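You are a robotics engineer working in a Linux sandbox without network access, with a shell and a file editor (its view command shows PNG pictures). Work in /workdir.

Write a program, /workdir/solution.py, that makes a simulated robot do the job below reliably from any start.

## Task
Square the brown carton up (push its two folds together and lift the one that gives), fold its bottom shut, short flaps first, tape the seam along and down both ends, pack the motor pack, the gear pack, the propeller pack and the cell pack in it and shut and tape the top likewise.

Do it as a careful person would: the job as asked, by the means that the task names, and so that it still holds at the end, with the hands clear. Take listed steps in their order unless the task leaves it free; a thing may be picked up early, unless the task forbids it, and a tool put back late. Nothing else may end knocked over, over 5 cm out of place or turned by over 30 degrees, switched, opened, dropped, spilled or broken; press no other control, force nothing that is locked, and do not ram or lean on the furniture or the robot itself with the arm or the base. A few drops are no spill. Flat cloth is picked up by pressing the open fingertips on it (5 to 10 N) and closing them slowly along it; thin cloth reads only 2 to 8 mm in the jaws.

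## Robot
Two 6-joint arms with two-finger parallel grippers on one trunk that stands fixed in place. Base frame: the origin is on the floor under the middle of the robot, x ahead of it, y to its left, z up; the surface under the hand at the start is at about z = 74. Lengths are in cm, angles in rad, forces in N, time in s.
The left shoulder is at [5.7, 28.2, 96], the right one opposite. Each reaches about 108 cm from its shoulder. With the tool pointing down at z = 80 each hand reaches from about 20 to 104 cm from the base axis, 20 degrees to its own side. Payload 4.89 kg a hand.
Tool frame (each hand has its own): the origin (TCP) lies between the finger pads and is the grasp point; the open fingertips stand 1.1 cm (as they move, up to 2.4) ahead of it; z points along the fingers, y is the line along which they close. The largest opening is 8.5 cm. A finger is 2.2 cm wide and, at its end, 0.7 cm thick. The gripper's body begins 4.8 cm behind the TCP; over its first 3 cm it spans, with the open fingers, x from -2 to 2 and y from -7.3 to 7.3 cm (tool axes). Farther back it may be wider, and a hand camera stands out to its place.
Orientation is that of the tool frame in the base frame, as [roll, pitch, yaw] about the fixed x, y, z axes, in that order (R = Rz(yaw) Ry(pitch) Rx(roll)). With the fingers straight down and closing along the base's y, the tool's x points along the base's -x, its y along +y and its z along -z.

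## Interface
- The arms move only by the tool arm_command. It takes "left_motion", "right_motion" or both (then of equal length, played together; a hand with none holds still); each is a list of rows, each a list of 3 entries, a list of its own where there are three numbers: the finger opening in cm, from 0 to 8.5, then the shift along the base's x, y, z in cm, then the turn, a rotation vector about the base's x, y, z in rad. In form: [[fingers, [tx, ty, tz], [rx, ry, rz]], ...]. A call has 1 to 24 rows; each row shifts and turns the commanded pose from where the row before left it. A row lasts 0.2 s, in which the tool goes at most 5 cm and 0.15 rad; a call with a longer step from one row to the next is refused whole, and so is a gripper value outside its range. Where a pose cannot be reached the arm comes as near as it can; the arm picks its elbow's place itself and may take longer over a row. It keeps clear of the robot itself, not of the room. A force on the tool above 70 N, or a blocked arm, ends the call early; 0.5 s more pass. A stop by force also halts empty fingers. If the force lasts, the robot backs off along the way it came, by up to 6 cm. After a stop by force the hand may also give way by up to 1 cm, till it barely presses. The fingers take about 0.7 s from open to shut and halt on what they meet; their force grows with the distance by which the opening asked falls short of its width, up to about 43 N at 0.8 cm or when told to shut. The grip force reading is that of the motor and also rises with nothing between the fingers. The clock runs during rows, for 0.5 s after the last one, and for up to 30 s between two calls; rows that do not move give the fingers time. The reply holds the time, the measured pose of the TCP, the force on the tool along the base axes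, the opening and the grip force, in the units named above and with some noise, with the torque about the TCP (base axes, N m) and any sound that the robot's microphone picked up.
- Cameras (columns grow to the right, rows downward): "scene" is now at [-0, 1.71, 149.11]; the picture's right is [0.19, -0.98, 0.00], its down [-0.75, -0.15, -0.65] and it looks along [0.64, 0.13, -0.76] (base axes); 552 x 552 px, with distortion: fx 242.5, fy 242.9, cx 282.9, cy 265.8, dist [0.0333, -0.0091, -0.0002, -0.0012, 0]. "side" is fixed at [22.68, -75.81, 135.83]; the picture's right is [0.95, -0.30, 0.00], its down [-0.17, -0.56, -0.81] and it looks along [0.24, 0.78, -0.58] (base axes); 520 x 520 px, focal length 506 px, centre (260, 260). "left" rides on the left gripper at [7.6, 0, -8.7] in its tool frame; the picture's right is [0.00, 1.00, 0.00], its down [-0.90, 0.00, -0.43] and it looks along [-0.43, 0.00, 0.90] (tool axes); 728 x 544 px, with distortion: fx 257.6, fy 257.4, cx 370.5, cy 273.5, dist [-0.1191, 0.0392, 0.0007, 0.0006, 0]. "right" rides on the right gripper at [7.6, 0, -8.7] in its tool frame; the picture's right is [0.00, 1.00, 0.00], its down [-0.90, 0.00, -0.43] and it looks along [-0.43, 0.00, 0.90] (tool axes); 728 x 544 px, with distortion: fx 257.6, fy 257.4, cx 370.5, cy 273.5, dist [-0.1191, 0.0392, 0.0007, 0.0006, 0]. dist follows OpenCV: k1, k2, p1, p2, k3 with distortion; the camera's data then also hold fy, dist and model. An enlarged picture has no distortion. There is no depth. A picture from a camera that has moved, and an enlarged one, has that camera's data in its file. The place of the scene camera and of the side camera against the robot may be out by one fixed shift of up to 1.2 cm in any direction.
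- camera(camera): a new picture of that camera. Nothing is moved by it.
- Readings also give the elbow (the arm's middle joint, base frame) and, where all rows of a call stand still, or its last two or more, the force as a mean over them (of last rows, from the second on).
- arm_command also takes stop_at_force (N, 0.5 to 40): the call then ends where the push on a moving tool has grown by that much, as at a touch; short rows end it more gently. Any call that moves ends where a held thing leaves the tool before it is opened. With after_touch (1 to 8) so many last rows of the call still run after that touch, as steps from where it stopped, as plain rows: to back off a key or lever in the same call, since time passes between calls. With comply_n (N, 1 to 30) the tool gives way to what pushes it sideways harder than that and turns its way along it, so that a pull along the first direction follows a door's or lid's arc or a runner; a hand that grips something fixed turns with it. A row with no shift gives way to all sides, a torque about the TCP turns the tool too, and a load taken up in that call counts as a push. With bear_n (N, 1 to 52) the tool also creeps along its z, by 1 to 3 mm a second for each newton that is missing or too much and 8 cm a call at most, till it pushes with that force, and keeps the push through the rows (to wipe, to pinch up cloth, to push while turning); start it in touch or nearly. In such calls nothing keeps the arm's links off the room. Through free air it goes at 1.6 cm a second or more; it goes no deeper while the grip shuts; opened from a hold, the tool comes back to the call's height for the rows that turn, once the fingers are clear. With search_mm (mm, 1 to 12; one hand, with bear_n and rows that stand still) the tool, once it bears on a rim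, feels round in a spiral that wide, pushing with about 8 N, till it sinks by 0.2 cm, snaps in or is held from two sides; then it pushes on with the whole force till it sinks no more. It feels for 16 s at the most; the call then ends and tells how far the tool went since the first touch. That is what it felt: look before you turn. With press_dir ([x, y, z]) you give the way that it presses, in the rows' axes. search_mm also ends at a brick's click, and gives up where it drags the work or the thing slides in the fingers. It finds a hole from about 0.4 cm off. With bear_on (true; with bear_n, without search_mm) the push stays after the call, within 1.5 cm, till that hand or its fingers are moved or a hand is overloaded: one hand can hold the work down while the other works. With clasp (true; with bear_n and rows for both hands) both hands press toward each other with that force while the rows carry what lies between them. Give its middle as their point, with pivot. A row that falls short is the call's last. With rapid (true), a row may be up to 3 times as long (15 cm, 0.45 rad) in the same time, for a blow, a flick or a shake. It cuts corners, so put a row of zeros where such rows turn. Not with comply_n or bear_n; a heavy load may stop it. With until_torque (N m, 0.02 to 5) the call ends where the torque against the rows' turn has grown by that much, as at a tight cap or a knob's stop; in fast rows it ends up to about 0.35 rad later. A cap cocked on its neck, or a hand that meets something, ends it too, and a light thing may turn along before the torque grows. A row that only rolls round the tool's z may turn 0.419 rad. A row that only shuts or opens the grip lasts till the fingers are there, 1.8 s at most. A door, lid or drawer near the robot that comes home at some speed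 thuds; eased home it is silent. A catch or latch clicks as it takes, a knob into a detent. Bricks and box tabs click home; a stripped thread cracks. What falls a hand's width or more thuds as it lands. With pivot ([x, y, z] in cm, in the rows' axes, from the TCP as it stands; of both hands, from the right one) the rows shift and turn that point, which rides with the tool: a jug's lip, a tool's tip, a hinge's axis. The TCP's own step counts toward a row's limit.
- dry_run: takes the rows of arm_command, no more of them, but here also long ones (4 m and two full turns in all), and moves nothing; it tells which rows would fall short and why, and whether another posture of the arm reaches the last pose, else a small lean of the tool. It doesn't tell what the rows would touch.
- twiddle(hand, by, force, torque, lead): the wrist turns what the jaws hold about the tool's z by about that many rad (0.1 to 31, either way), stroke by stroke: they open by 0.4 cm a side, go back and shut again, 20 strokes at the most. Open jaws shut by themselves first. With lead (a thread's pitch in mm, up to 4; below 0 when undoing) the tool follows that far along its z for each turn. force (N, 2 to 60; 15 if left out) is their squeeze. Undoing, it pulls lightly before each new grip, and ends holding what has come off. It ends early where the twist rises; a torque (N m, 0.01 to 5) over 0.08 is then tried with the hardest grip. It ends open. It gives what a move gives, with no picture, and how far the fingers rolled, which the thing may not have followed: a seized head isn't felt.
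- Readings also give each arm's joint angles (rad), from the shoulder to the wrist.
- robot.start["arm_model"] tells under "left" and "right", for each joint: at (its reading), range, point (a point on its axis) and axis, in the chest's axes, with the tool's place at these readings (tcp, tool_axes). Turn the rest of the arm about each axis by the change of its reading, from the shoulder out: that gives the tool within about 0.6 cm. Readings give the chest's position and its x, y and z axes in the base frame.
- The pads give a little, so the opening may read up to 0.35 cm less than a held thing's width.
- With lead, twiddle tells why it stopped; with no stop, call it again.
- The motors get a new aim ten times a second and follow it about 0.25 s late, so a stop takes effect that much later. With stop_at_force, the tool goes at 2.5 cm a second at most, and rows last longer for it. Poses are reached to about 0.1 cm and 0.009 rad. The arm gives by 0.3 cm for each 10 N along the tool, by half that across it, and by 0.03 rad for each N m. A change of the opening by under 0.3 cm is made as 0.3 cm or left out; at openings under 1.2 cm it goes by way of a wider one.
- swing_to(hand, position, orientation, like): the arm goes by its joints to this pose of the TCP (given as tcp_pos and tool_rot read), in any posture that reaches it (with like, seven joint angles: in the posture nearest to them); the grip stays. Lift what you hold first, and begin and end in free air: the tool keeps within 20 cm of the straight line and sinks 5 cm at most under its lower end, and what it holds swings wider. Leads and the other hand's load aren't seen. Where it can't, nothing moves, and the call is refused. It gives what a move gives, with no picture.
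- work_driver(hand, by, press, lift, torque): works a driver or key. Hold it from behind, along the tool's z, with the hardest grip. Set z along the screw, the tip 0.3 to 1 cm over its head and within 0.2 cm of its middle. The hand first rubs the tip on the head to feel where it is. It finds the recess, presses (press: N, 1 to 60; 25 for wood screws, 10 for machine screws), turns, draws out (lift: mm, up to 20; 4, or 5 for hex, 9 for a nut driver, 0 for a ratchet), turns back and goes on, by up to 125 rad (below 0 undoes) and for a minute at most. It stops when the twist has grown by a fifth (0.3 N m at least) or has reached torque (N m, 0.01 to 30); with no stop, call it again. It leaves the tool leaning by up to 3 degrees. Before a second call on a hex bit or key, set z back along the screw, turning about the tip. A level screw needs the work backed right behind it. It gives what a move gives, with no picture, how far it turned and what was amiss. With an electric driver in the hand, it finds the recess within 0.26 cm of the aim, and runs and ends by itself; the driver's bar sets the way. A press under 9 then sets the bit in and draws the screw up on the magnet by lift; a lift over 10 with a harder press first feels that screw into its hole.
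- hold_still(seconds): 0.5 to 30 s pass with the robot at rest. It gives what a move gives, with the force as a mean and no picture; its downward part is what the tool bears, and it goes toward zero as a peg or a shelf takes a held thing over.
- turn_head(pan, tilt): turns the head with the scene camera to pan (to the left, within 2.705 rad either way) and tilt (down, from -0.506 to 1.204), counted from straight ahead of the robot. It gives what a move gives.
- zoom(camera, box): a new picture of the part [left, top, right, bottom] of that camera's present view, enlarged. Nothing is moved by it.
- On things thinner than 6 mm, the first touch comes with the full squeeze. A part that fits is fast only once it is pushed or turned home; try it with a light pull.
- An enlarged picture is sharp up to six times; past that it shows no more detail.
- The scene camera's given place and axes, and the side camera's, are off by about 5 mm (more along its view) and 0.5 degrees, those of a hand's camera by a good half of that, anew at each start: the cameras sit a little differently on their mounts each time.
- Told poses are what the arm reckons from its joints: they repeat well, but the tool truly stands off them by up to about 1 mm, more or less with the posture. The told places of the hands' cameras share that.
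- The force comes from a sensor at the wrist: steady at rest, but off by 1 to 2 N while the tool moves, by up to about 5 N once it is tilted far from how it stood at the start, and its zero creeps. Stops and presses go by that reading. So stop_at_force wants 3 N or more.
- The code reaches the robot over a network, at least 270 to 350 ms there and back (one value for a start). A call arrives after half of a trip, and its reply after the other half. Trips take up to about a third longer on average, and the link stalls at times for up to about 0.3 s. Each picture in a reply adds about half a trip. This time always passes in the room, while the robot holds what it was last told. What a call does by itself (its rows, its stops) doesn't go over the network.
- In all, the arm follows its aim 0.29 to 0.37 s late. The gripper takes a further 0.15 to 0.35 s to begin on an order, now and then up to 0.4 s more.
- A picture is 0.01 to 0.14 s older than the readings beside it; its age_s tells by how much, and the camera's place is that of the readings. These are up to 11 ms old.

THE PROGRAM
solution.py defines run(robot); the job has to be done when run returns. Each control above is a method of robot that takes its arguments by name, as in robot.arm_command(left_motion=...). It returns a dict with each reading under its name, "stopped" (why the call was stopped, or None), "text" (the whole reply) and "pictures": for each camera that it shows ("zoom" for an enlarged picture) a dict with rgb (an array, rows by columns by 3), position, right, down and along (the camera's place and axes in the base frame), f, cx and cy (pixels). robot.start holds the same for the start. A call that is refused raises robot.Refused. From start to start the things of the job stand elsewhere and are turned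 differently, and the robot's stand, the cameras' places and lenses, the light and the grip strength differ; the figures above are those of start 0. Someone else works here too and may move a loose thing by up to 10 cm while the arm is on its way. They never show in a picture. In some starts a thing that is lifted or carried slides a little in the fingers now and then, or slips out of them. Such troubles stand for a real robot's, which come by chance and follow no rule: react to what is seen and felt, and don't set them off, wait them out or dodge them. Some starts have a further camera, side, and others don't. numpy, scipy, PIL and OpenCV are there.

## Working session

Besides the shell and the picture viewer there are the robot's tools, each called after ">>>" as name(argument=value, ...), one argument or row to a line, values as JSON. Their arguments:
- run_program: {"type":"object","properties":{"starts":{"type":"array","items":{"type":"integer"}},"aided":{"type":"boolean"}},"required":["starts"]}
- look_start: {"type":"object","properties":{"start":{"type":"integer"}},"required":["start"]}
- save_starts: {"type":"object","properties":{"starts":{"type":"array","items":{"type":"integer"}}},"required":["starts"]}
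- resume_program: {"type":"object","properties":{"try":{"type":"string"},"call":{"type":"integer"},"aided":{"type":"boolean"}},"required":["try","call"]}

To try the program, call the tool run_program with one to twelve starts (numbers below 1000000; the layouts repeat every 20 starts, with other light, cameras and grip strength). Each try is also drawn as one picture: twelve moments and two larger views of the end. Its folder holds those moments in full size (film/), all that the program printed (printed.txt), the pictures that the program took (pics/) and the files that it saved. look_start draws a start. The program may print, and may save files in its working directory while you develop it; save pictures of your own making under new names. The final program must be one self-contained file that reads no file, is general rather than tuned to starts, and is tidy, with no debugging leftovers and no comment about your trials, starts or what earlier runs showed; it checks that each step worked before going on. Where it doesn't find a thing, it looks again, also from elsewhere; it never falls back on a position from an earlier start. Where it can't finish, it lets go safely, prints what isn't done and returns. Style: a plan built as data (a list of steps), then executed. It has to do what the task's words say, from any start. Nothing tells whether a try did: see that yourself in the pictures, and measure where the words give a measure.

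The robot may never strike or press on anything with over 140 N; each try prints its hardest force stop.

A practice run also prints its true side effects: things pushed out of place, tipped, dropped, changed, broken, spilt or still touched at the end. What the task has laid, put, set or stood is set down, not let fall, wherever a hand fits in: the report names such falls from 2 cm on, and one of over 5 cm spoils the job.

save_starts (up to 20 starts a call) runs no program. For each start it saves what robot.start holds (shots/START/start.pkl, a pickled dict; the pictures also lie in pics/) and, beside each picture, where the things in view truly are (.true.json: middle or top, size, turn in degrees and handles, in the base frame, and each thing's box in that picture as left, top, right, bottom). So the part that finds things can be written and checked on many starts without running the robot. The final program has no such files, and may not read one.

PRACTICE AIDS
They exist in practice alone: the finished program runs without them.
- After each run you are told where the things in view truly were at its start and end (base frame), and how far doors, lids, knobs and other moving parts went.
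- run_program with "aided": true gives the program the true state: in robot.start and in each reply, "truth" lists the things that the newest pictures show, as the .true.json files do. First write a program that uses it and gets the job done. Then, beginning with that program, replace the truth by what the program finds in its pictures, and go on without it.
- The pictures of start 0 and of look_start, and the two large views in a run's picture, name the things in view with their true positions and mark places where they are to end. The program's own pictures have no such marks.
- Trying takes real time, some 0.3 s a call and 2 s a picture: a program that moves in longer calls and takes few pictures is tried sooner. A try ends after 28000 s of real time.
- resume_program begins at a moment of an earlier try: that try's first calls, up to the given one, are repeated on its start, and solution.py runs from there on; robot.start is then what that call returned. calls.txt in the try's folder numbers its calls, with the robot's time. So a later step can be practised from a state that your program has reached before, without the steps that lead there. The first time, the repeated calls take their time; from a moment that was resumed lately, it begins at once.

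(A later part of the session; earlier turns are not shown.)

```bash
cd /workdir && sed -n 330,600p src/d_job.py; cat src/e_plan.py
```

```text
            return
        settings, better = search(room_at, (*spot_of(self.places["turning"]), 15, *USUAL_GRIPS), (4, 5, 10, 5, *GRIP_SPREAD))
        if better < room + 0.5:
            return
        goal = place(*settings[:3])
        legs = self.approach(legs_for, self.see_carton)
        arms.follow(legs["near"])
        unloaded = {hand: arms.force(hand) for hand in HANDS}
        arms.follow(legs["down"], 0.6)
        for hand in HANDS:
            arms.press(hand, 6, unloaded[hand])
        deeper = {hand: arms.keys[hand][0][2, 3] - legs["slide"][hand][0][0][2, 3] for hand in HANDS}
        arms.follow({hand: [raised(key, deeper[hand]) for key in legs["slide"][hand]] for hand in HANDS}, 1.2)
        self.carton = self.carton.at(goal)
        arms.follow(legs["leave"])

    def square_up(self):
        def legs_for():
            lean, room = self.room_to_square(self.carton.pose)
            if room < -1.5:
                raise Failure("there is no room where it lies")
            return squaring_legs(self.carton.pose, lean)

        legs = self.approach(legs_for, self.see_carton)
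        for name, step in (("above", 3), ("down", 2.5), ("squeeze", 0.5), ("lift", 0.6), ("raise", 1.3),
                           ("make room", 4), ("overbend", 1.5), ("ease", 1.2)):
            self.arms.follow(legs[name], step)
        self.carton = Carton(self.carton.pose, 0)

    def carry(self, where, quarters):
        arms, pose = self.arms, self.places[where]

        def legs_for():
            start, end = self.carton, self.carton.at(pose, quarters)
            grips, _ = search(lambda *grips: self.carrying_room(start, end, grips), USUAL_GRIPS, GRIP_SPREAD, 5, 24)
            return carry_legs(carry_bodies(start, end), grips)

        legs = self.approach(legs_for, self.see_carton)
        arms.follow(legs["beside"])
        free = {hand: arms.force(hand) for hand in HANDS}
        arms.follow(legs["near"], 1.0)
        arms.follow(legs["clasp"], 0.25)
        along = self.carton.pose[:3, 0]
        squeeze = min(END[hand] * (arms.force(hand) - free[hand]) @ along for hand in HANDS)
        if squeeze < 3:
            raise Failure("the hands found no carton between them")
        arms.follow(legs["carry"], 1.8, 0.1)
        self.carton = self.carton.at(pose, quarters)
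        arms.follow(legs["let go"], 0.5)
        arms.follow(legs["leave"], 3)

    # ---- folding

    def fold_short_flaps(self):
        arms = self.arms
        legs = self.approach(lambda: short_flap_legs(self.carton.pose, self.carton.height), self.see_carton)
        arms.follow(legs["above"])
        unloaded = arms.force("left")
        for name, step in (("down", 2.5), ("fold", 0.9), ("take over", 1.0)):
            arms.follow(legs[name], step)
        arms.press("left", 7, unloaded)
        arms.follow(legs["leave"])
        self.carton = self.carton.at(self.carton.pose, folds=1)

    def fold_long_flaps(self):
        arms = self.arms
        legs = self.approach(lambda: long_flap_legs(self.carton.pose, self.carton.height), lambda: self.see_carton(["right"]))
        for name, step in (("first above", 3), ("first", 0.7), ("make room", 3), ("first down", 0.8)):
            arms.follow(legs[name], step)
        self.unloaded = arms.force("left")
        arms.follow(legs["second"], 0.8)
        arms.follow(legs["leave"])
        arms.press("left", 12, self.unloaded)
        self.carton = self.carton.at(self.carton.pose, folds=1)
        self.see_carton(["right"])

    # ---- taping

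    def see_grasp(self):
        """Looks at how the gun sits in the fingers now."""
        grasp, fit = grasp_seen(self.views("right")[0], self.arms.pose("right"), self.grasp)
        if fit < 0.35:
            raise Failure("the gun does not sit in the fingers as it should")
        self.grasp, self.arms.loads["right"] = grasp, gun_load(grasp)

    def take_gun(self):
        arms, top = self.arms, top_of(self.carton.pose, self.carton.height)

        def room_of(lean, *standing):
            grasp = gun_grasp(lean)
            return np.append(self.standing_up_room(self.things[GUN], grasp, self.carton, arms.keys, *standing),
                             room_along(taping_outline(top, grasp), arms.keys, self.fixtures(gun=False),
                                        {"right": gun_load(grasp)}))

        def legs_for():
            (lean, *standing), _ = search(room_of, USUAL_GUN, GUN_SPREAD, 5, 24)
            self.grasp = gun_grasp(lean)
            key = self.things[GUN] @ self.grasp, 6.0
            return {"above": {"right": [raised((key[0], OPEN), 9)]}, "near": {"right": [raised(key, 7)]},
                    "down": {"right": [key]}, "up": {"right": standing_keys(self.things[GUN], self.grasp, *standing)}}

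        if arms.holds("right"):
            self.lay_gun_down()
        legs = self.approach(legs_for, lambda: self.see_thing(GUN, "right"))
        arms.follow(legs["near"])
        if arms.follow(legs["down"], 0.5, stop_at_force=10):
            raise Failure("the fingers met something on their way to the gun's handle")
        arms.grip("right", 0)
        if not 1.6 < arms.width("right") < 2.8:
            raise Failure("the fingers did not close on the gun's handle")
        self.see_grasp()
        self.places.setdefault(GUN, arms.pose("right") @ np.linalg.inv(self.grasp))
        self.places[GUN] = place(*spot_of(self.places[GUN]))
        arms.follow(legs["up"], 2, 0.1)
        arms.follow({"right": [raised(arms.keys["right"], 3)]})

    def lay_gun_down(self):
        arms, home = self.arms, self.places[GUN]
        standing, _ = search(lambda *standing: self.standing_up_room(home, self.grasp, self.carton, arms.keys, *standing),
                             USUAL_GUN[1:], GUN_SPREAD[1:], 4, 20)
        self.travel({"right": raised(standing_keys(home, self.grasp, *standing)[-1], 3)}, 3, 0.1)
        try:
            self.see_grasp()
            doubt = 0
        except Failure:
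            doubt = 9    # the gun is levelled this much higher, and the table then rights it in the fingers
        way = standing_keys(home, self.grasp, *standing)
        arms.follow({"right": [raised(key, doubt) for key in way[::-1]] + way[:1]}, 2, 0.1)
        arms.follow({"right": [(shift(z=-0.2) @ home @ self.grasp, 0.0)]}, 0.3, stop_at_force=8)
        arms.release("right", 6)
        self.things[GUN] = home
        arms.follow({"right": [raised((arms.keys["right"][0], OPEN), 9)]})

    def put_gun_back(self):
        """Fetches it first if it lies out of its place."""
        for _ in range(3):
            if self.arms.holds("right"):
                self.lay_gun_down()
            self.see_thing(GUN, "right")
            by, turn = difference(self.places[GUN] @ shift(9), self.things[GUN] @ shift(9))
            if np.linalg.norm(by) < 2.5 and np.linalg.norm(turn) < 0.2:
                return
            self.take_gun()
        raise Failure("the tape gun does not stay in its place")

    def hold_beside_lane(self, top):
        arms, hold = self.arms, lane_hold_key(top)
        if self.unloaded is None:
            self.travel({"left": raised(hold, 4)})
        arms.follow({"left": [raised(arms.keys["left"], 2.5), raised(hold, 2.5), raised(hold, 0.5)]}, 2.5)
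        self.unloaded = arms.force("left")
        arms.follow({"left": [raised(hold, -0.2)]}, 0.4)
        arms.press("left", 8, self.unloaded)

    def tape(self):
        arms, top = self.arms, top_of(self.carton.pose, self.carton.height)
        if self.unloaded is None:
            self.hold_beside_lane(top)
        self.travel({"right": taping_key(top, self.grasp, 14, 4, 87)}, 3, 0.1)
        self.see_grasp()
        roller = Roller(arms, top, self.grasp)
        roller.move((14, 3, 90), (WALL + 1.2, -TAPE_LEG, 95), step=2.5)
        arms.press("left", 12, self.unloaded)
        roller.tape_wall(1, -TAPE_LEG, -0.6, 95)
        roller.climb()
        arms.press("left", 8, self.unloaded)
        roller.tape_top((9.2, 89), (7.6, 87), (6, 86))
        self.hold_beside_lane(top)
        roller.tape_top((4, 79), (2, 73), (-1, 70), (-4, 67), (-7, 57), (-9.8, 47))
        height = roller.at[1]
        roller.move((-11.3, height + 0.2, 45), (-12.2, height - 0.3, 40), (-WALL - 0.7, -0.4, 36), (-WALL - 0.7, -1.2, 35))
        roller.tape_wall(-1, -1.2, -TAPE_LEG, 35)
        roller.cut()
        arms.follow({"left": [raised(arms.keys["left"], 2), raised(backed(arms.keys["left"], 8), 6)]})
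        self.unloaded = None

    def check_tape(self):
        """Each hand looks at its half of the seam and at its end wall, where the tape is redder than the card."""
        top = top_of(self.carton.pose, self.carton.height)
        for hand in HANDS:
            end = END[hand]
            view, = self.go_and_view([hand], carried(top, vec(8 * end, 0, -1)), 26, [yaw_of(top) + 90 - 90 * end], 25, 12)
            top = top_of(self.carton.find([view], 3, 8, 0.8, 0.15)[0], self.carton.height)
            for part, points in (("seam", [(end * x, 0, 0) for x in (0, 3, 6, 9)]), ("end", [(end * 10.7, 0, -z) for z in (2, 3, 4)])):
                left, *lane, right = (view.tints(carried(top, np.array(points) + Y * y)) for y in (-5, -0.8, 0.8, 5))
                if np.mean(abs(np.array(lane) - (left + right) / 2) > 0.05) < 0.8:
                    raise Failure(f"the tape is missing on the {hand} {part}")

    # ---- packing

    def find_packs(self):
        self.see_carton()
        tray = self.things["tray"]
        views = self.go_and_view(["left"], tray[:3, 3], 36, [180], 0)
        for name in PACKS:
            self.things[name], _ = LOOKS[name].find(views, tray, 20, 90, 1)

    def pack(self, name, end, under):
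        arms, (_, length, width, height) = self.arms, PACKS[name]
        grasp = pack_grasp(height, width, height - 0.75)
        floor = 2 * BOARD + (PACKS[under][3] if under else 0)

        def legs_for():
            keys = [(self.things[name] @ shift(z=0.4) @ spin("z", turn) @ grasp, width + 2) for turn in (0, 180)]
            key = max(keys, key=lambda key: merit(room_along([{"left": [key, raised(key, 10)]}], arms.keys, self.fixtures()[:1]))
                      - np.linalg.norm(difference(key[0], laid[0])[1]) / 3)
            return {"above": {"left": [raised(key, 10)]}, "near": {"left": [raised(key, 4)]}, "down": {"left": [key]}}

        if arms.holds("left"):
            self.set_pack_down()
        laid = self.carton.pose @ shift(4.6 * end, 0, floor) @ spin("z", 90 + 90 * end) @ grasp, width - 0.4
        legs = self.approach(legs_for, lambda: self.see_thing(name, "left"))
        arms.follow(legs["near"])
        if arms.follow(legs["down"], 0.5, stop_at_force=6):
            raise Failure(f"the fingers met something on their way to the {name}")
        arms.grip("left", width - 0.4)
        if arms.width("left") < width - 0.25:
            raise Failure(f"the fingers did not close on the {name}")
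        self.picked_at = arms.keys["left"]
        arms.loads["left"] = np.array([[x, 0, grasp[2, 3] - height / 2, 2.4] for x in (-2, 2)])
        arms.follow({"left": [raised(arms.keys["left"], 6)]}, 3)
        self.travel({"left": raised(laid, 20 - floor)})
        arms.follow({"left": [raised(laid, 3.5)]}, 3)
        arms.follow({"left": [raised(laid, -0.3)]}, 0.4, stop_at_force=4)
        arms.release("left", width + 0.9)
        arms.follow({"left": [raised(arms.keys["left"], 19 - floor)]}, 4)

    # ---- after a failure, and at the end

    def withdraw(self, hands):
        """Opens the hands that hold nothing, and takes them up and away from the work."""
        arms = self.arms
        arms.resume_from_reading(HANDS)
        for hand in hands:
            if hand == "left":
                self.unloaded = None
            if not arms.holds(hand):
                arms.grip(hand, min(OPEN, arms.width(hand) + 1.5))
        arms.follow({hand: [raised(backed(arms.keys[hand], 1.5), 1.5), raised(backed(arms.keys[hand], 4), 9)] for hand in hands}, 2)

    def set_pack_down(self):
        """Takes the pack in the left hand back to where it was picked up."""
        arms = self.arms
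        self.travel({"left": raised(self.picked_at, 6)})
        arms.follow({"left": [raised(self.picked_at, -0.3)]}, 0.4, stop_at_force=4)
        arms.release("left", min(OPEN, arms.width("left") + 2))
        arms.follow({"left": [raised(arms.keys["left"], 8)]})

    def let_go(self):
        for hand, put_down in (("right", self.lay_gun_down), ("left", self.set_pack_down)):
            if self.arms.holds(hand):
                put_down()
        self.withdraw(HANDS)

    def go_home(self):
        self.travel(HOME)


# ------------------------------------------------------------------ the plan

class Step:
    """After a failure these hands withdraw, and the plan goes on so many steps further back."""

    def __init__(self, what, action, *arguments, hands=HANDS, back=0):
        self.what, self.action, self.arguments, self.hands, self.back = what, action, arguments, hands, back


def closing(end):
    return [Step(f"fold the {end}'s short flaps", Job.fold_short_flaps),
            Step(f"fold the {end}'s long flaps", Job.fold_long_flaps, back=1),
            Step(f"take the tape gun for the {end}", Job.take_gun, hands=["right"]),
            Step(f"tape the {end}", Job.tape, hands=["right"], back=1),
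            Step(f"put the tape gun back after the {end}", Job.put_gun_back, hands=["right"]),
            Step(f"check the {end}'s tape", Job.check_tape, back=3)]


PLAN = [
    Step("find the things", Job.survey),
    Step("choose where to work", Job.choose_places),
    Step("make room round the flat carton", Job.make_room),
    Step("square the carton up", Job.square_up, back=1),
    Step("turn it bottom up", Job.carry, "turning", 1),
    Step("set it down to work on", Job.carry, "work", 0),
    *closing("bottom"),
    Step("take the carton to where it can be turned", Job.carry, "turning", 0),
    Step("lay it on its side", Job.carry, "turning", 1),
    Step("stand it upright", Job.carry, "turning", 1),
    Step("set it down to pack", Job.carry, "work", 0),
    Step("find the packs", Job.find_packs),
    Step("pack the motor pack", Job.pack, "motor pack", 1, None, hands=["left"]),
    Step("pack the gear pack", Job.pack, "gear pack", -1, None, hands=["left"]),
    Step("pack the propeller pack", Job.pack, "propeller pack", 1, "motor pack", hands=["left"]),
    Step("pack the cell pack", Job.pack, "cell pack", -1, "gear pack", hands=["left"]),
    *closing("top"),
    Step("take the hands clear", Job.go_home),
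]
TRIES = 4


def run(robot):
    job, number, failures = Job(robot), 0, [0] * len(PLAN)
    while number < len(PLAN):
        step = PLAN[number]
        try:
            step.action(job, *step.arguments)
            number += 1
        except (Failure, robot.Refused) as failure:
            print(f"Could not {step.what}: {failure}.")
            failures[number] += 1
            with suppress(Failure, robot.Refused):
                job.withdraw(step.hands)
            if failures[number] == TRIES:
                with suppress(Failure, robot.Refused):
                    job.let_go()
                print("Not done: " + "; ".join(left.what for left in PLAN[number:]) + ".")
                return
            number -= step.back
    print("Done.")
```

```bash
cd /workdir && cat dev/build.py dev/tail.py dev/vis.py dev/ed.py dev/sum.py dev/off.py dev/g4.py dev/g8.py dev/mont.py
```

```text
"""build.py final | dev [run=DIR] [first=N] [last=N] [v=N] [snaps=1,2] [extra=file]"""
import sys,glob
src=''.join(open(f).read() for f in sorted(glob.glob('/workdir/src/*.py')))
if sys.argv[1]=='dev':
    o=dict(a.split('=') for a in sys.argv[2:]); first=int(o.get('first',0)); call,state=0,''
    if first:
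        f=glob.glob(f"/workdir/runs/{o['run']}*/**/state{first}.txt",recursive=True)[0]; call,state=open(f).read().split(); print('resume',f.split('/')[3],call)
    sn=o.get('snaps','')
    src+=open('/workdir/dev/tail.py').read()+f"\nQUIET={o.get('quiet',1)}\nCHEAT={o.get('cheat',0)}\nFIRST,LAST,CALL,VERBOSE,SNAPS,STATE={first},{o.get('last',99)},{call},{o.get('v',1)},{'range(2,99)' if sn=='all' else '['+sn+']'},{state!r}\n"
    if 'extra' in o: src+=open('/workdir/dev/'+o['extra']).read()
open('/workdir/solution.py','w').write(src); compile(src,'solution.py','exec')


# ================= development tail
import pickle, base64, time, traceback, inspect
np.set_printoptions(precision=2, suppress=True, linewidth=200)
class Proxy:
    def __init__(s, robot, n):
        s.r, s.n, s.start, s.Refused, s.T, s.clock = robot, n, robot.start, robot.Refused, {}, robot.start.get('clock', 0)
    def __getattr__(s, name):
        f = getattr(s.r, name)
        def call(**kw):
            r = f(**kw); s.n += 1; s.clock = r.get('clock', s.clock)
            for t in r.get('truth') or []: s.T[t['name'].replace('brown carton ', '')] = dict(t, n=s.n)
            if name == 'arm_command' and VERBOSE:
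                fr = [x for x in inspect.stack()[1:4] if x.function not in ('follow', 'grip')][0]
                o = f'  {s.n} {s.clock:.0f}s {fr.function}:{fr.frame.f_locals.get("name", fr.lineno)} r{max(len(v) for k, v in kw.items() if k.endswith("motion"))}'
                for h in HANDS:
                    f3 = np.array(r[h + "_wrist_force"]) @ (JOB.carton.pose[:3, :3] if JOB.carton else np.eye(3))
                    o += f' {h[0].upper() if h + "_motion" in kw else h[0]}[{f3[0]:.1f} {f3[1]:.1f} {f3[2]:.1f}]' + (f'w{r[h + "_gripper_width"]:.2f}' if h + '_motion' in kw else '')
                if fr.function == 'move': o += ' ' + str(np.array(fr.frame.f_locals['stations'][-1], float))
                if r['stopped']: o += ' STOP ' + r['stopped'][11:60]
                o += ''.join(' ' + l for l in r['text'].splitlines() if l.startswith('heard'))
                if VERBOSE > 1 or r['stopped'] or 'heard' in o: print(o)
            return r
        return call
JOB = None; STEP = [0]
def fresh(): return {k: t for k, t in JOB.robot.T.items() if t['n'] > JOB.robot.n - 4}
def true_error(pose):
    T = fresh(); inv = np.linalg.inv(pose); o = ''
    for k, nm in (('brown carton', 'F'), ('back wall', 'B'), ('left wall', 'L'), ('right wall', 'R')):
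        if k in T: o += f" {nm}{carried(inv, np.array(T[k]['centre'], float))}"
    if 'brown carton' in T: o += f" dyaw {(T['brown carton']['yaw'] - yaw_of(pose) + 90) % 180 - 90:.1f}"
    return o + ' ' + ' '.join(sorted(''.join(w[0] for w in k.split()) + f"={t['now']:.0f}" for k, t in T.items() if 'now' in t and abs(t['now']) > 3))
def true_pose(c):
    T = fresh(); f = T.get('brown carton')
    if not f: return None
    y0 = yaw_of(c.pose); yaw = y0 + (f['yaw'] - y0 + 90) % 180 - 90
    if c.turns is None: return place(*f['centre'][:2], yaw) @ shift(-7.5)
    for a, b in (('left wall', 'right wall'), ('brown carton', 'back wall')):
        if a in T and b in T: return place(*(np.array(T[a]['centre'][:2]) + T[b]['centre'][:2]) / 2, yaw)
    return place(*f['centre'][:2], yaw) @ shift(-1.3 * (c.turns == 0), {1: -7.5, 3: 7.5}.get(c.turns, 0))
_init = View.__init__
def init(self, picture, balls=(), hulls=()):
    _init(self, picture, balls, hulls); self.raw = (dict(picture, rgb=cv2.imencode('.png', np.ascontiguousarray(picture['rgb']))[1]), balls, hulls)
View.__init__ = init
def dump(views, who, tp, a, k):
    c = JOB.carton
    pickle.dump(dict(views=[(dict(v.raw[0], position=v.position), *v.raw[1:]) for v in views], who=who, true=tp, T=fresh(), carton=c and (c.pose, c.turns, c.folds), args=a, kw=k, step=STEP[0], keys=JOB.arms.keys), open(f'see{JOB.robot.n:03d}.pkl', 'wb'))
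def brief(v): return '[' + ' '.join(f'{x:.1f}' for x in v) + ']'
_tints = View.tints
def tints(self, points):
    t = _tints(self, points)
    if VERBOSE > 1: print('    tints', t)
    return t
View.tints = tints
_cfind = Carton.find
def cfind(self, views, *a):
    pose, fit = _cfind(self, views, *a); tp = true_pose(self)
    print(f'  {JOB.robot.n} carton {self.turns},{self.folds} moved {brief(spot_of(np.linalg.inv(self.pose) @ pose))} fit {fit:.2f}' + ('' if tp is None else f' err {brief(spot_of(np.linalg.inv(tp) @ pose))} ' + true_error(pose).split('dyaw')[-1].split(' ', 2)[-1]))
    dump(views, 'carton', tp, a, {})
    return (tp, 1.0) if CHEAT and tp is not None else (pose, fit)
Carton.find = cfind
_find = Look.find
def find(self, views, *a, **k):
    pose, fit = _find(self, views, *a, **k); fr = inspect.stack()[1]; who = fr.function; T = fresh()
    if who == '<genexpr>': return pose, fit
    name = fr.frame.f_locals.get("name", "") or next((k for k, l in LOOKS.items() if l is self), "")
    o = f'  {JOB.robot.n} {who} {name} {brief(spot_of(pose))} fit {fit:.2f}'
    if who == 'calibrate': o = f'  calibrate {(np.linalg.inv(a[0]) @ pose)[:3, 3]} {fit:.2f}'
    elif who != 'survey': dump(views, who + ' ' + name, None, a, k)
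    if (name == GUN) and 'blue tape gun' in T:
        t = T['blue tape gun']; o += f" err {brief(spot_of(np.linalg.inv(pose) @ place(*t['centre'][:2], t['yaw']) @ shift(-9.45, -1.7)))}"
    if name in PACKS and name in T:
        t = T[name]; e = spot_of(np.linalg.inv(pose) @ place(*t['centre'][:2], t['yaw'])); e[2] = (e[2] + 90) % 180 - 90; o += f" err {brief(e)}"
    if who != 'survey' or VERBOSE > 1 or fit < 0.3: print(o)
    return pose, fit
Look.find = find
_gs = grasp_seen
def grasp_seen(view, tool, grasp):
    G, fit = _gs(view, tool, grasp); g = grasp @ np.linalg.inv(G); t = fresh().get('blue tape gun')
    e = brief(carried(np.linalg.inv(tool @ np.linalg.inv(G)), np.array(t['centre'], float)) - (9.45, 1.7, 2.9)) if t else ''
    print(f'  {JOB.robot.n} grasp slide {carried(g, grasp[:3, 3])[0] - grasp[0, 3]:.1f} turn {np.degrees(np.arctan2(-g[2, 0], g[0, 0])):.1f} fit {fit:.2f} err {e}')
    return G, fit
_search = search
def search(room_of, *a, **k):
    s, m = _search(room_of, *a, **k)
    if m < 1 or inspect.stack()[1].function == 'choose_places': print(f'  search {inspect.stack()[1].function} {s.round(0)} room {m:.1f} at {room_of(*s).argmin()}')
    return s, m
def snap(job, size=50, at=None):
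    c = job.robot.camera(camera='scene')['pictures']['scene'] if not hasattr(job, 'cam') else job.cam
    job.cam = {k: c[k] for k in ('position', 'right', 'down', 'along', 'f', 'cx', 'cy')}
    d = (job.carton.pose[:3, 3] + Z * 12 if at is None else at) - np.array(c['position']); zc = d @ c['along']
    u, v, k = c['cx'] + c['f'] * (d @ c['right']) / zc, c['cy'] + c['f'] * (d @ c['down']) / zc, c['f'] * size / 2 / zc
    job.robot.zoom(camera='scene', box=[int(max(0, u - k)), int(max(0, v - k)), int(min(551, u + k)), int(min(551, v + k))])
    print(f'  {job.robot.n} snap' + true_error(job.carton.pose))
_run, _Job = run, Job
class Stop(BaseException): pass
def wrap(number, step):
    action = step.action
    def act(job, *a):
        if number < FIRST and not STEP[0]: return
        if number >= LAST: raise Stop
        STEP[0] = number; print(f'#{number} {step.what} @{job.robot.n} {job.robot.clock:.0f}s')
        try: action(job, *a)
        except Failure:
            if job.carton and VERBOSE: snap(job)
            raise
        if number in SNAPS: snap(job)
        st = {k: v for k, v in job.__dict__.items() if k not in ('robot', 'arms', 'carton', 'cam')}
        st.update(keys=job.arms.keys, loads=job.arms.loads, carton=(job.carton.pose, job.carton.turns, job.carton.folds))
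        open(f'state{number + 1}.txt', 'w').write(f'{job.robot.n} ' + base64.b64encode(pickle.dumps(st)).decode())
    step.action = act
def run(robot):
    global JOB, Job
    JOB = job = _Job(Proxy(robot, CALL)); Job = lambda robot: job
    if STATE:
        st = pickle.loads(base64.b64decode(STATE)); job.arms.keys, job.arms.loads = st.pop('keys'), st.pop('loads')
        c = st.pop('carton'); job.carton = Carton(c[0], c[1], c[2] or 0); job.__dict__.update(st)
        for d in (job.things, job.places):
            if 'gun' in d: d[GUN] = d.pop('gun')
    for number, step in enumerate(PLAN): wrap(number, step)
    try: _run(job.robot)
    except Stop: pass
    except Exception: print(traceback.format_exc()[-900:])
    print(f'END @{job.robot.n} {job.robot.clock:.0f}s')
    if QUIET: print(' ' * 1500)
import sys,json,glob,pickle,time
for f in('a_core','b_sight','c_ways','d_job'): exec(open(f'/workdir/src/{f}.py').read())
np.set_printoptions(precision=2,suppress=True,linewidth=220)
def truth(s):
    T={}
    for f in glob.glob(f'/workdir/shots/{s}/pics/*.true.json'):
        d=json.load(open(f)); L=d if isinstance(d,list) else d.get('things',d)
        for t in L: T[t['name']]=t
    return T
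def true_spots(T):
    out={}
    for k,n,off,dy in(('brown carton','flat',(-7.5,0),180),('packing tray','tray',(0,0),0),('carton leaflet','leaflet',(-9.65,0),90),('blue tape gun','gun',(-9.45,-1.7),0),*[(p,p,(0,0),0) for p in PACKS]):
        if k in T: out[n]=spot_of(place(*T[k]['centre'][:2],T[k]['yaw']+dy)@shift(*off))
    return out
def draw(img,view,look,pose,col):
    for m in look.marks:
        u,v=view.pixels(carried(pose,m[:3])); cv2.circle(img,(int(round(u*16)),int(round(v*16))),14,col if m[12]<0 else (255,255,0),-1,cv2.LINE_AA,4)
def loadpic(f):
    c=json.load(open(f[:-4]+'.json')); c['rgb']=cv2.imread(f)[:,:,::-1].copy(); return c
def loadsee(f):
    d=pickle.load(open(f,'rb')); V=[]
    for p,b,h in d['views']: V.append(View(dict(p,rgb=cv2.imdecode(p['rgb'],1)),b,h))
    d['V']=V; return d
def overlay(V,look,poses,k=1.0):
    out=[]
    for v in V:
        img=(v.rgb*255*(0.5+0.5*v.open[...,None])).astype(np.uint8); img=cv2.resize(img,None,fx=k,fy=k,interpolation=cv2.INTER_CUBIC)
        for pose,col in zip(poses,((255,0,0),(0,0,255),(0,255,0))):
            if pose is None: continue
            eye=carried(np.linalg.inv(pose),v.position)
            for m in look.marks:
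                if max((eye-m[:3])@m[6:9],(eye-m[:3])@m[9:12])<0.1*np.linalg.norm(eye-m[:3]): continue
                u,w=(v.pixels(carried(pose,m[:3]))+0.5)*k-0.5; cv2.circle(img,(int(round(u*16)),int(round(w*16))),18,col if m[12]<0 else (255,255,0),-1,cv2.LINE_AA,4)
        out.append(img)
    return out
def save(imgs,cols=2,f='/workdir/pics/m.png'):
    H=max(i.shape[0] for i in imgs); W=max(i.shape[1] for i in imgs); rows=-(-len(imgs)//cols); M=np.zeros((H*rows,W*cols,3),np.uint8)
    for n,i in enumerate(imgs): M[n//cols*H:n//cols*H+i.shape[0],n%cols*W:n%cols*W+i.shape[1]]=i
    cv2.imwrite(f,M[:,:,::-1])
def calib(s):
    st=pickle.load(open(f'/workdir/shots/{s}/start.pkl','rb')); out={}
    for h in HANDS:
        pose=shift(*st[h+'_tcp_pos']); pose[:3,:3]=Rotation.from_euler('xyz',st[h+'_tool_rot']).as_matrix()
        v=View(st['pictures'][h]); p,fit=fingertips_look(8.5).find([v],pose,1.0,0,0.16,rise=1.2); out[h]=v.axes@(p[:3,3]-pose[:3,3])
    return out
def sub(f,a,b):
    f='/workdir/'+(f if '/' in f else 'src/'+{'a':'a_core','b':'b_sight','c':'c_ways','d':'d_job','e':'e_plan'}[f]+'.py')
    s=open(f).read(); assert s.count(a)==1,(f,a,s.count(a)); open(f,'w').write(s.replace(a,b))
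def between(f,a,z,b):
    f='/workdir/'+(f if '/' in f else 'src/'+{'a':'a_core','b':'b_sight','c':'c_ways','d':'d_job','e':'e_plan'}[f]+'.py')
    s=open(f).read(); assert s.count(a)==1,(f,a,s.count(a)); i=s.index(a); j=len(s) if z is None else s.index(z,i+1); open(f,'w').write(s[:i]+b+s[j:])
"""sum.py RUNPREFIX... : one line per run + failures"""
import sys,glob,re
for a in sys.argv[1:]:
  lo,_,hi=a.partition('-')
  for n in range(int(lo),int(hi or lo)+1):
    for f in sorted(glob.glob(f'/workdir/runs/{n:03d}*/**/printed.txt',recursive=True)):
        L=open(f).read().splitlines(); step=''; out=[]
        for l in L:
            if l.startswith('#'): step=l.split()[0]+l[l.index(' @'):]
            if l.startswith('Could not'): out.append(f'   {step} {l.split(": ",1)[1][:110]}')
            if 'Error' in l or 'File "' in l: out.append('   '+l[:150])
        print(f.split('/')[3], 'DONE' if 'Done.' in L else 'NOT', [l for l in L if l.startswith('END')]); print('\n'.join(out[:9])) if out else 0
exec(open('/workdir/dev/vis.py').read())
class Fake:
    def __init__(s,i): s.start=pickle.load(open(f'/workdir/shots/{i}/start.pkl','rb'))
def job_for(i):
    j=Job(Fake(i)); j.things={k:place(*v) for k,v in pickle.load(open(f'/workdir/dev/lay{i}.pkl','rb')).items()}
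    j.things[GUN]=j.things.pop('gun'); j.carton=Carton(j.things.pop('flat')); j.arms.keys=dict(HOME)
    return j
exec(open('/workdir/dev/vis.py').read())
import base64
def state(run,n):
    c,s=open(glob.glob(f'/workdir/runs/{run}/**/state{n}.txt',recursive=True)[0]).read().split(); return pickle.loads(base64.b64decode(s))
if __name__=='__main__':
  for s,n in ((0,76),(6,62),(7,63),(3,0),(4,0),(5,0),(9,0)):
    st=state(f'054_start{s}',8 if n==0 else 7)
    if n: pose=loadsee(glob.glob(f'/workdir/runs/054_start{s}/**/see{n:03d}.pkl',recursive=True)[0])['true']
    else: pose=st['carton'][0]
    keys=state(f'054_start{s}',7)['keys']; print(s,spot_of(pose))
    for name,leg in long_flap_legs(pose,BOTTOM_UP).items():
        tr=moments([leg],keys); J={h:joints_for(h,np.array([p for p,_ in tr[h]])) for h in HANDS}
        r=room_along([leg],keys,[block(place(200,0,0),1,1,1)]); h=list(leg)[0]
        if name in('first','make room','first down'): print('  ',name,r.round(1),J[h][-1])
        keys={h:tr[h][-1] for h in HANDS}
exec(open('/workdir/dev/off.py').read())
from multiprocessing import Pool
import re
def one(i):
    j=job_for(i); t=time.time()
    s,r=search(j.working_room,(49,-21,57,*USUAL_GUN),(8,10,15,*GUN_SPREAD)); R=j.working_room(*s); o=f'{i:2d} work{s.round(0)} '+' '.join(f'{R[k]:.1f}@{k}' for k in np.argsort(R)[:4])
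    s2,r2=search(j.turning_room,(*s[:2],92,*USUAL_GRIPS*2),(7,9,15,*GRIP_SPREAD*2),10); o+=f' turn{s2[:3].round(0)} {r2:.1f}@{j.turning_room(*s2).argmin()}'
    return re.sub(r'\.(?=[ \]])','',re.sub(' +',' ',o))
for o in Pool(2).imap(one,[int(a) for a in sys.argv[1:]] or range(20)): print(o)
import sys
from PIL import Image, ImageDraw
def mont(files,out,cols=2,w=None):
    ims=[Image.open(f).convert('RGB') for f in files]
    if w: ims=[i.resize((w,int(i.height*w/i.width)),Image.LANCZOS) for i in ims]
    W=max(i.width for i in ims); H=max(i.height for i in ims)
    rows=(len(ims)+cols-1)//cols
    m=Image.new('RGB',(W*cols,H*rows))
    for k,(i,f) in enumerate(zip(ims,files)):
        ImageDraw.Draw(i).text((3,3),f.split('/')[-1],fill=(255,255,0))
        m.paste(i,((k%cols)*W,(k//cols)*H))
    m.save(out)
if __name__=='__main__':
    mont(sys.argv[3:],'/workdir/pics/m.png',int(sys.argv[1]),int(sys.argv[2]) or None)
```

```bash
cd /workdir && python3 dev/sum.py 54 && grep -h "carton 1,1 moved\|carton 3,3 moved" runs/054_start*/printed.txt runs/054_start*/*/printed.txt 2>/dev/null | head -30; ls runs/054_start1 runs/054_start1/* | head -40; python3 dev/g4.py
```

```text
054_start0 NOT ['END @127 282s']
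   #7 @73 172s the right hand fell short of its way.
   #6 @84 195s the carton is not to be seen as it should be.
   #6 @94 214s the carton is not to be seen as it should be.
   #6 @104 235s the carton is not to be seen as it should be.
   #6 @114 256s the carton is not to be seen as it should be.
054_start1 NOT ['END @105 236s']
   #6 @54 139s the left hand found nothing firm to press on.
   #6 @72 173s the carton is not to be seen as it should be.
   #6 @82 191s the carton is not to be seen as it should be.
   #6 @92 210s the carton is not to be seen as it should be.
054_start3 DONE ['END @340 733s']
054_start4 NOT ['END @266 572s']
   #18 @216 460s what the left hand held has slipped out.
   #18 @227 488s the gear pack is not to be seen.
   #18 @239 515s the gear pack is not to be seen.
   #18 @251 540s the gear pack is not to be seen.
054_start5 NOT ['END @468 938s']
   #24 @277 612s the roller found nothing firm to bear on.
   #24 @344 724s the tape did not stick to the flaps.
   #24 @390 803s the roller found nothing firm to bear on.
   #24 @428 870s the tape did not stick to the flaps.
054_start6 NOT ['END @153 326s']
   #7 @59 143s the right hand fell short of its way.
   #7 @91 210s the right hand fell short of its way.
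   #6 @107 242s the carton is not to be seen as it should be.
   #6 @120 264s the carton is not to be seen as it should be.
   #6 @130 284s the carton is not to be seen as it should be.
   #6 @140 303s the carton is not to be seen as it should be.
054_start7 NOT ['END @113 253s']
   #7 @60 146s the left hand fell short of its way.
   #6 @70 167s the carton is not to be seen as it should be.
   #6 @80 187s the carton is not to be seen as it should be.
   #6 @90 207s the carton is not to be seen as it should be.
   #6 @100 228s the carton is not to be seen as it should be.
054_start9 NOT ['END @396 858s']
   #24 @271 609s the roller found nothing firm to bear on.
   #24 @340 730s what the right hand held has slipped out.
   #23 @344 739s the tape gun is not to be seen.
   #23 @357 771s the tape gun is not to be seen.
   #23 @369 799s the tape gun is not to be seen.
   #23 @381 826s the tape gun is not to be seen.
  76 carton 1,1 moved [-1.0 -0.1 4.7] fit 0.41 err [-0.2 0.1 0.8] bw=93 lbf=90 lw=87 rbf=92 rw=87
  87 carton 1,1 moved [-0.7 0.8 -4.4] fit 0.22 err [-0.4 -0.9 -4.6] bbf=30 bw=93 lbf=80 lw=87 rbf=88 rw=87
  90 carton 1,1 moved [-0.1 2.0 -0.0] fit 0.18 err [0.2 0.2 -0.2] bbf=30 bw=93 lbf=80 lw=87 rbf=88 rw=87
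  97 carton 1,1 moved [-0.1 1.8 0.6] fit 0.22 err [0.3 0.0 0.5] bbf=30 bw=93 lbf=80 lw=87 rbf=88 rw=87
  100 carton 1,1 moved [-0.1 1.9 -0.2] fit 0.17 err [0.2 0.1 -0.4] bbf=30 bw=93 lbf=80 lw=87 rbf=88 rw=87
  107 carton 1,1 moved [-0.1 1.7 1.3] fit 0.22 err [0.3 -0.0 1.1] bbf=30 bw=93 lbf=80 lw=87 rbf=88 rw=87
  110 carton 1,1 moved [-0.1 1.8 -0.2] fit 0.18 err [0.2 0.1 -0.4] bbf=30 bw=93 lbf=80 lw=87 rbf=88 rw=87
  117 carton 1,1 moved [-0.7 0.8 -4.4] fit 0.21 err [-0.4 -0.9 -4.6] bbf=30 bw=93 lbf=80 lw=87 rbf=88 rw=87
  120 carton 1,1 moved [-0.1 1.9 -0.2] fit 0.16 err [0.2 0.1 -0.4] bbf=30 bw=93 lbf=80 lw=87 rbf=88 rw=87
  55 carton 1,1 moved [-0.8 -0.2 4.1] fit 0.38 err [-0.1 -0.0 0.9] bw=93 lbf=90 lw=87 rbf=91 rw=87
  249 carton 3,3 moved [0.2 -0.2 -1.1] fit 0.47 err [0.3 -0.1 -1.0] bbf=90 bw=92 fbf=90 ftf=-4 lbf=90 ltf=91 lw=88 rbf=90 rtf=92
  73 carton 1,1 moved [-1.2 0.1 5.5] fit 0.44 err [-0.5 0.2 2.3] bw=93 lbf=92 lw=87 rbf=93 rw=87
  76 carton 1,1 moved [0.2 -0.1 -0.3] fit 0.43 err [-0.4 0.1 2.0] bw=93 lbf=92 lw=87 rbf=93 rw=87
  55 carton 1,1 moved [-1.1 -0.1 6.0] fit 0.39 err [-0.3 0.0 0.3] bw=93 lbf=89 lw=87 rbf=91 rw=87
  58 carton 1,1 moved [0.2 0.0 0.8] fit 0.40 err [-0.2 0.1 1.0] bw=93 lbf=89 lw=87 rbf=91 rw=87
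  255 carton 3,3 moved [0.3 -0.2 -0.3] fit 0.42 err [0.3 -0.1 -0.4] bbf=90 bw=92 fbf=90 ftf=-4 lbf=90 ltf=92 lw=88 rbf=90 rtf=92
  62 carton 1,1 moved [-1.0 0.0 5.8] fit 0.46 err [-0.1 -0.0 0.8] bw=93 lbf=92 lw=87 rbf=94 rw=87
  73 carton 1,1 moved [-0.3 2.1 0.2] fit 0.26 err [0.1 -0.0 0.9] bbf=28 bw=93 lbf=79 lw=87 rbf=88 rw=87
  76 carton 1,1 moved [-0.6 2.1 -2.6] fit 0.25 err [-0.2 0.1 -1.9] bbf=28 bw=93 lbf=79 lw=87 rbf=88 rw=87
  79 carton 1,1 moved [-0.1 -0.7 -0.8] fit 0.27 err [-0.3 -0.6 -2.7] bbf=28 bw=93 lbf=79 lw=87 rbf=88 rw=87
  82 carton 1,1 moved [-0.1 -0.5 0.9] fit 0.25 err [-0.3 -0.4 -0.9] bbf=28 bw=93 lbf=79 lw=87 rbf=88 rw=87
  63 carton 1,1 moved [-0.9 -0.1 4.4] fit 0.42 err [-0.4 0.1 2.1] bw=93 lbf=92 lw=87 rbf=93 rw=87
  73 carton 1,1 moved [0.1 1.6 -1.6] fit 0.19 err [-0.3 -0.4 -2.5] bbf=24 bw=93 lbf=78 lw=87 rbf=88 rw=87
  76 carton 1,1 moved [0.1 2.1 -0.2] fit 0.21 err [-0.2 0.1 -1.1] bbf=24 bw=93 lbf=78 lw=87 rbf=88 rw=87
  83 carton 1,1 moved [-0.0 1.6 -1.4] fit 0.20 err [-0.3 -0.4 -2.4] bbf=24 bw=93 lbf=78 lw=87 rbf=88 rw=87
  86 carton 1,1 moved [0.3 2.2 0.0] fit 0.21 err [-0.0 0.2 -0.9] bbf=24 bw=93 lbf=78 lw=87 rbf=88 rw=87
  93 carton 1,1 moved [-0.0 1.6 -1.7] fit 0.19 err [-0.4 -0.5 -2.7] bbf=24 bw=93 lbf=78 lw=87 rbf=88 rw=87
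  96 carton 1,1 moved [-0.0 2.1 -0.0] fit 0.21 err [-0.4 0.0 -0.9] bbf=24 bw=93 lbf=78 lw=87 rbf=88 rw=87
  103 carton 1,1 moved [0.0 1.7 -1.3] fit 0.19 err [-0.3 -0.4 -2.2] bbf=24 bw=93 lbf=78 lw=87 rbf=88 rw=87
  106 carton 1,1 moved [0.1 2.1 0.0] fit 0.21 err [-0.2 0.1 -0.9] bbf=24 bw=93 lbf=78 lw=87 rbf=88 rw=87
runs/054_start1/calls.txt
runs/054_start1/film.png
runs/054_start1/printed.txt
runs/054_start1/see009.pkl
runs/054_start1/see022.pkl
runs/054_start1/see036.pkl
runs/054_start1/see047.pkl
runs/054_start1/see058.pkl
runs/054_start1/see075.pkl
runs/054_start1/see078.pkl
runs/054_start1/see085.pkl
runs/054_start1/see088.pkl
runs/054_start1/see095.pkl
runs/054_start1/see098.pkl
runs/054_start1/solution.py
runs/054_start1/state1.txt
runs/054_start1/state2.txt
runs/054_start1/state3.txt
runs/054_start1/state4.txt
runs/054_start1/state5.txt
runs/054_start1/state6.txt

runs/054_start1:
calls.txt
film
film.png
pics
printed.txt
see009.pkl
see022.pkl
see036.pkl
see047.pkl
see058.pkl
see075.pkl
see078.pkl
see085.pkl
see088.pkl
see095.pkl
see098.pkl
solution.py
0 [ 41.65 -20.35  71.  ]
   first [ 3.5 25.1 27.6 24.7  2.9] [ 0.14  0.32  1.63  1.3   1.27 -2.77]
   make room [19.9 25.   8.9 32.8  0.3] [1.03 0.3  1.66 2.39 1.65 0.16]
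   first down [ 3.2 25.  27.4 19.8 -1.3] [ 0.13  0.39  1.66  1.37  1.27 -2.79]
6 [ 53.3  -29.75  59.  ]
   first [ 3.3 25.1 39.7 24.7  4.9] [-0.09  0.5   1.37  1.22  1.28 -2.78]
   make room [12.1 25.1 21.2 32.8  0.4] [ 0.91  0.54  1.31  2.28  1.51 -0.14]
   first down [ 3.  25.1 39.5 19.8 -1.3] [-0.09  0.56  1.4   1.28  1.28 -2.8 ]
7 [ 40.3 -24.7  67. ]
   first [ 3.  24.6 26.4 24.7  3.1] [ 0.04  0.25  1.72  1.31  1.29 -2.8 ]
   make room [20.9 25.1  8.3 32.8 -0.9] [1.07 0.36 1.58 2.37 1.63 0.14]
   first down [ 2.8 24.4 26.2 19.8 -2.6] [ 0.03  0.32  1.76  1.4   1.29 -2.81]
3 [ 51.8  -21.5   61.05]
   first [ 5.  25.1 38.2 24.7  3.9] [ 0.05  0.5   1.37  1.24  1.22 -2.7 ]
   make room [19.2 25.1 19.  32.8  3.6] [ 0.86  0.36  1.57  2.36  1.5  -0.15]
   first down [ 4.7 25.1 38.  19.8  2.1] [ 0.04  0.56  1.4   1.31  1.22 -2.72]
4 [ 50.9  -20.35  62.73]
   first [ 4.9 25.1 37.2 24.7  3.6] [ 0.08  0.49  1.38  1.25  1.22 -2.7 ]
   make room [20.3 25.1 17.9 32.8  3.6] [ 0.87  0.34  1.61  2.38  1.52 -0.12]
   first down [ 4.6 25.1 37.  19.8  2.1] [ 0.07  0.55  1.42  1.31  1.22 -2.72]
5 [ 50.87 -24.29  59.85]
   first [ 4.5 25.1 37.3 24.7  3.8] [ 0.    0.46  1.43  1.26  1.24 -2.72]
   make room [17.8 25.1 18.5 32.8  2.9] [ 0.89  0.4   1.51  2.35  1.51 -0.14]
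   first down [ 4.2 25.1 37.1 19.8  1.3] [-0.01  0.52  1.46  1.32  1.23 -2.74]
9 [ 49.98 -25.25  58.03]
   first [ 4.6 25.1 36.4 24.7  3.6] [-0.02  0.43  1.47  1.27  1.24 -2.72]
   make room [17.5 25.1 18.  32.8  3. ] [ 0.91  0.4   1.51  2.34  1.5  -0.16]
   first down [ 4.3 25.1 36.2 19.8  1.6] [-0.03  0.49  1.51  1.34  1.23 -2.73]
```

```bash
cd /workdir && python3 dev/build.py dev run=054_start1 first=6 last=8 v=2; cat runs/054_start1/printed.txt | head -50
```

```text
resume 054_start1 54
#0 find the things @0 0s
  calibrate [ 0.   -0.08 -0.04] 0.69
  calibrate [-0.04  0.08 -0.32] 0.73
#1 choose where to work @6 8s
  search choose_places [ 50. -19.  56.  23.   0. -17.] room 2.2 at 5
  search choose_places [ 55. -14. 104.  32.  -8.  33.  10.  33.  -5.  32.   7.] room 3.4 at 12
#2 make room round the flat carton @6 8s
  search room_to_square [15. 30. 18. 34. 14.] room -0.4 at 2
  9 carton None,0 moved [-0.7 0.0 -0.3] fit 0.31 err [-0.3 0.3 -0.4] bw=178
  19 snap F[8.34 0.12 0.2 ] B[-6.65  0.04  1.1 ] L[11.35  0.09  0.8 ] dyaw 0.0 bw=178
#3 square the carton up @19 48s
  22 carton None,0 moved [0.8 0.2 -0.9] fit 0.35 err [-0.0 0.1 -0.9] bw=178
  32 snap F[ 0.54 -0.04  0.2 ] B[-2.15 -0.04 15.3 ] L[ 9.85 -0.07  7.8 ] R[-11.47  -0.01   7.7 ] dyaw -0.1 bw=101 lw=79 rw=79
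#4 turn it bottom up @32 86s
  36 carton 0,0 moved [-1.0 0.1 0.6] fit 0.55 err [-0.2 0.1 0.7] bw=101 lw=79 rw=79
  41 114s carry:1353 r3 L[1.2 0.3 1.2]w5.88 R[0.1 -3.6 -3.0]w6.00 STOP row 3 (left hand): the held thing left the tool; 
  44 snap F[ 0.07  7.84 12.1 ] B[ 0.02 -7.51 12.1 ] L[10.73  0.21 12.1 ] R[-10.67   0.02  12.1 ] dyaw 0.9 bw=91 lw=89 rw=89
#5 set it down to work on @44 117s
  47 carton 1,0 moved [-0.0 0.2 1.7] fit 0.55 err [-0.1 0.1 0.8] bw=91 lw=89 rw=89
  54 snap F[ 0.03  7.68 12.1 ] B[ 0.03 -7.68 12.1 ] L[10.69 -0.24 12.1 ] R[-10.66   0.1   12.1 ] dyaw -1.4 bw=89 lw=91 rw=91
#6 fold the bottom's short flaps @54 139s
  58 carton 1,0 moved [-0.2 -0.0 0.0] fit 0.41 err [-0.3 0.0 1.4] bw=89 lw=91 rw=91
  69 snap F[-0.56  7.52 12.1 ] B[-0.41 -7.87 12.1 ] L[10.25  0.29 12.1 ] R[-11.16  -0.73  12.1 ] dyaw 2.6 bbf=-10 bw=93 lbf=93 lw=87 rbf=94 rw=87
Could not fold the bottom's short flaps: the left hand found nothing firm to press on.
#6 fold the bottom's short flaps @72 173s
  75 carton 1,0 moved [-1.0 -0.8 6.7] fit 0.25 err [-0.5 -0.1 0.1] bw=93 lbf=55 lw=87 rbf=55 rw=87
  78 carton 1,0 moved [-1.2 -0.6 8.6] fit 0.20 err [-0.7 0.1 2.0] bw=93 lbf=55 lw=87 rbf=55 rw=87
  79 snap F[-1.03  6.97 12.1 ] B[ 0.   -8.32 12.1 ] L[10.14  0.46 12.1 ] R[-11.17  -1.81  12.1 ] dyaw 6.6 bw=93 lbf=55 lw=87 rbf=55 rw=87
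Could not fold the bottom's short flaps: the carton is not to be seen as it should be.
#6 fold the bottom's short flaps @82 191s
  85 carton 1,0 moved [-1.0 -0.8 7.6] fit 0.25 err [-0.5 -0.1 1.0] bw=93 lbf=55 lw=87 rbf=55 rw=87
  88 carton 1,0 moved [-1.2 -0.6 8.2] fit 0.19 err [-0.6 0.1 1.6] bw=93 lbf=55 lw=87 rbf=55 rw=87
  89 snap F[-1.03  6.97 12.1 ] B[ 0.   -8.32 12.1 ] L[10.14  0.46 12.1 ] R[-11.17  -1.81  12.1 ] dyaw 6.6 bw=93 lbf=55 lw=87 rbf=55 rw=87
Could not fold the bottom's short flaps: the carton is not to be seen as it should be.
#6 fold the bottom's short flaps @92 210s
  95 carton 1,0 moved [-0.9 -0.8 6.5] fit 0.24 err [-0.4 -0.0 -0.1] bw=93 lbf=55 lw=87 rbf=55 rw=87
  98 carton 1,0 moved [-1.3 -0.8 8.6] fit 0.18 err [-0.8 0.0 2.0] bw=93 lbf=55 lw=87 rbf=55 rw=87
  99 snap F[-1.03  6.97 12.1 ] B[ 0.   -8.32 12.1 ] L[10.14  0.46 12.1 ] R[-11.17  -1.81  12.1 ] dyaw 6.6 bw=93 lbf=55 lw=87 rbf=55 rw=87
Could not fold the bottom's short flaps: the carton is not to be seen as it should be.
Not done: fold the bottom's short flaps; fold the bottom's long flaps; take the tape gun for the bottom; tape the bottom; put the tape gun back after the bottom; check the bottom's tape; take the carton to where it can be turned; lay it on its side; stand it upright; set it down to pack; find the packs; pack the motor pack; pack the gear pack; pack the propeller pack; pack the cell pack; fold the top's short flaps; fold the top's long flaps; take the tape gun for the top; tape the top; put the tape gun back after the top; check the top's tape; take the hands clear.
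END @105 236s
                                                                                                                                                                                                                                                                                                                                                                                                                                                                                                                                                                                                                                                                                                                                                                                                                                                                                                                                                                                                                                                                                                                                                                                                                                                                                                                                                                                                                                                                                                                                                            
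```

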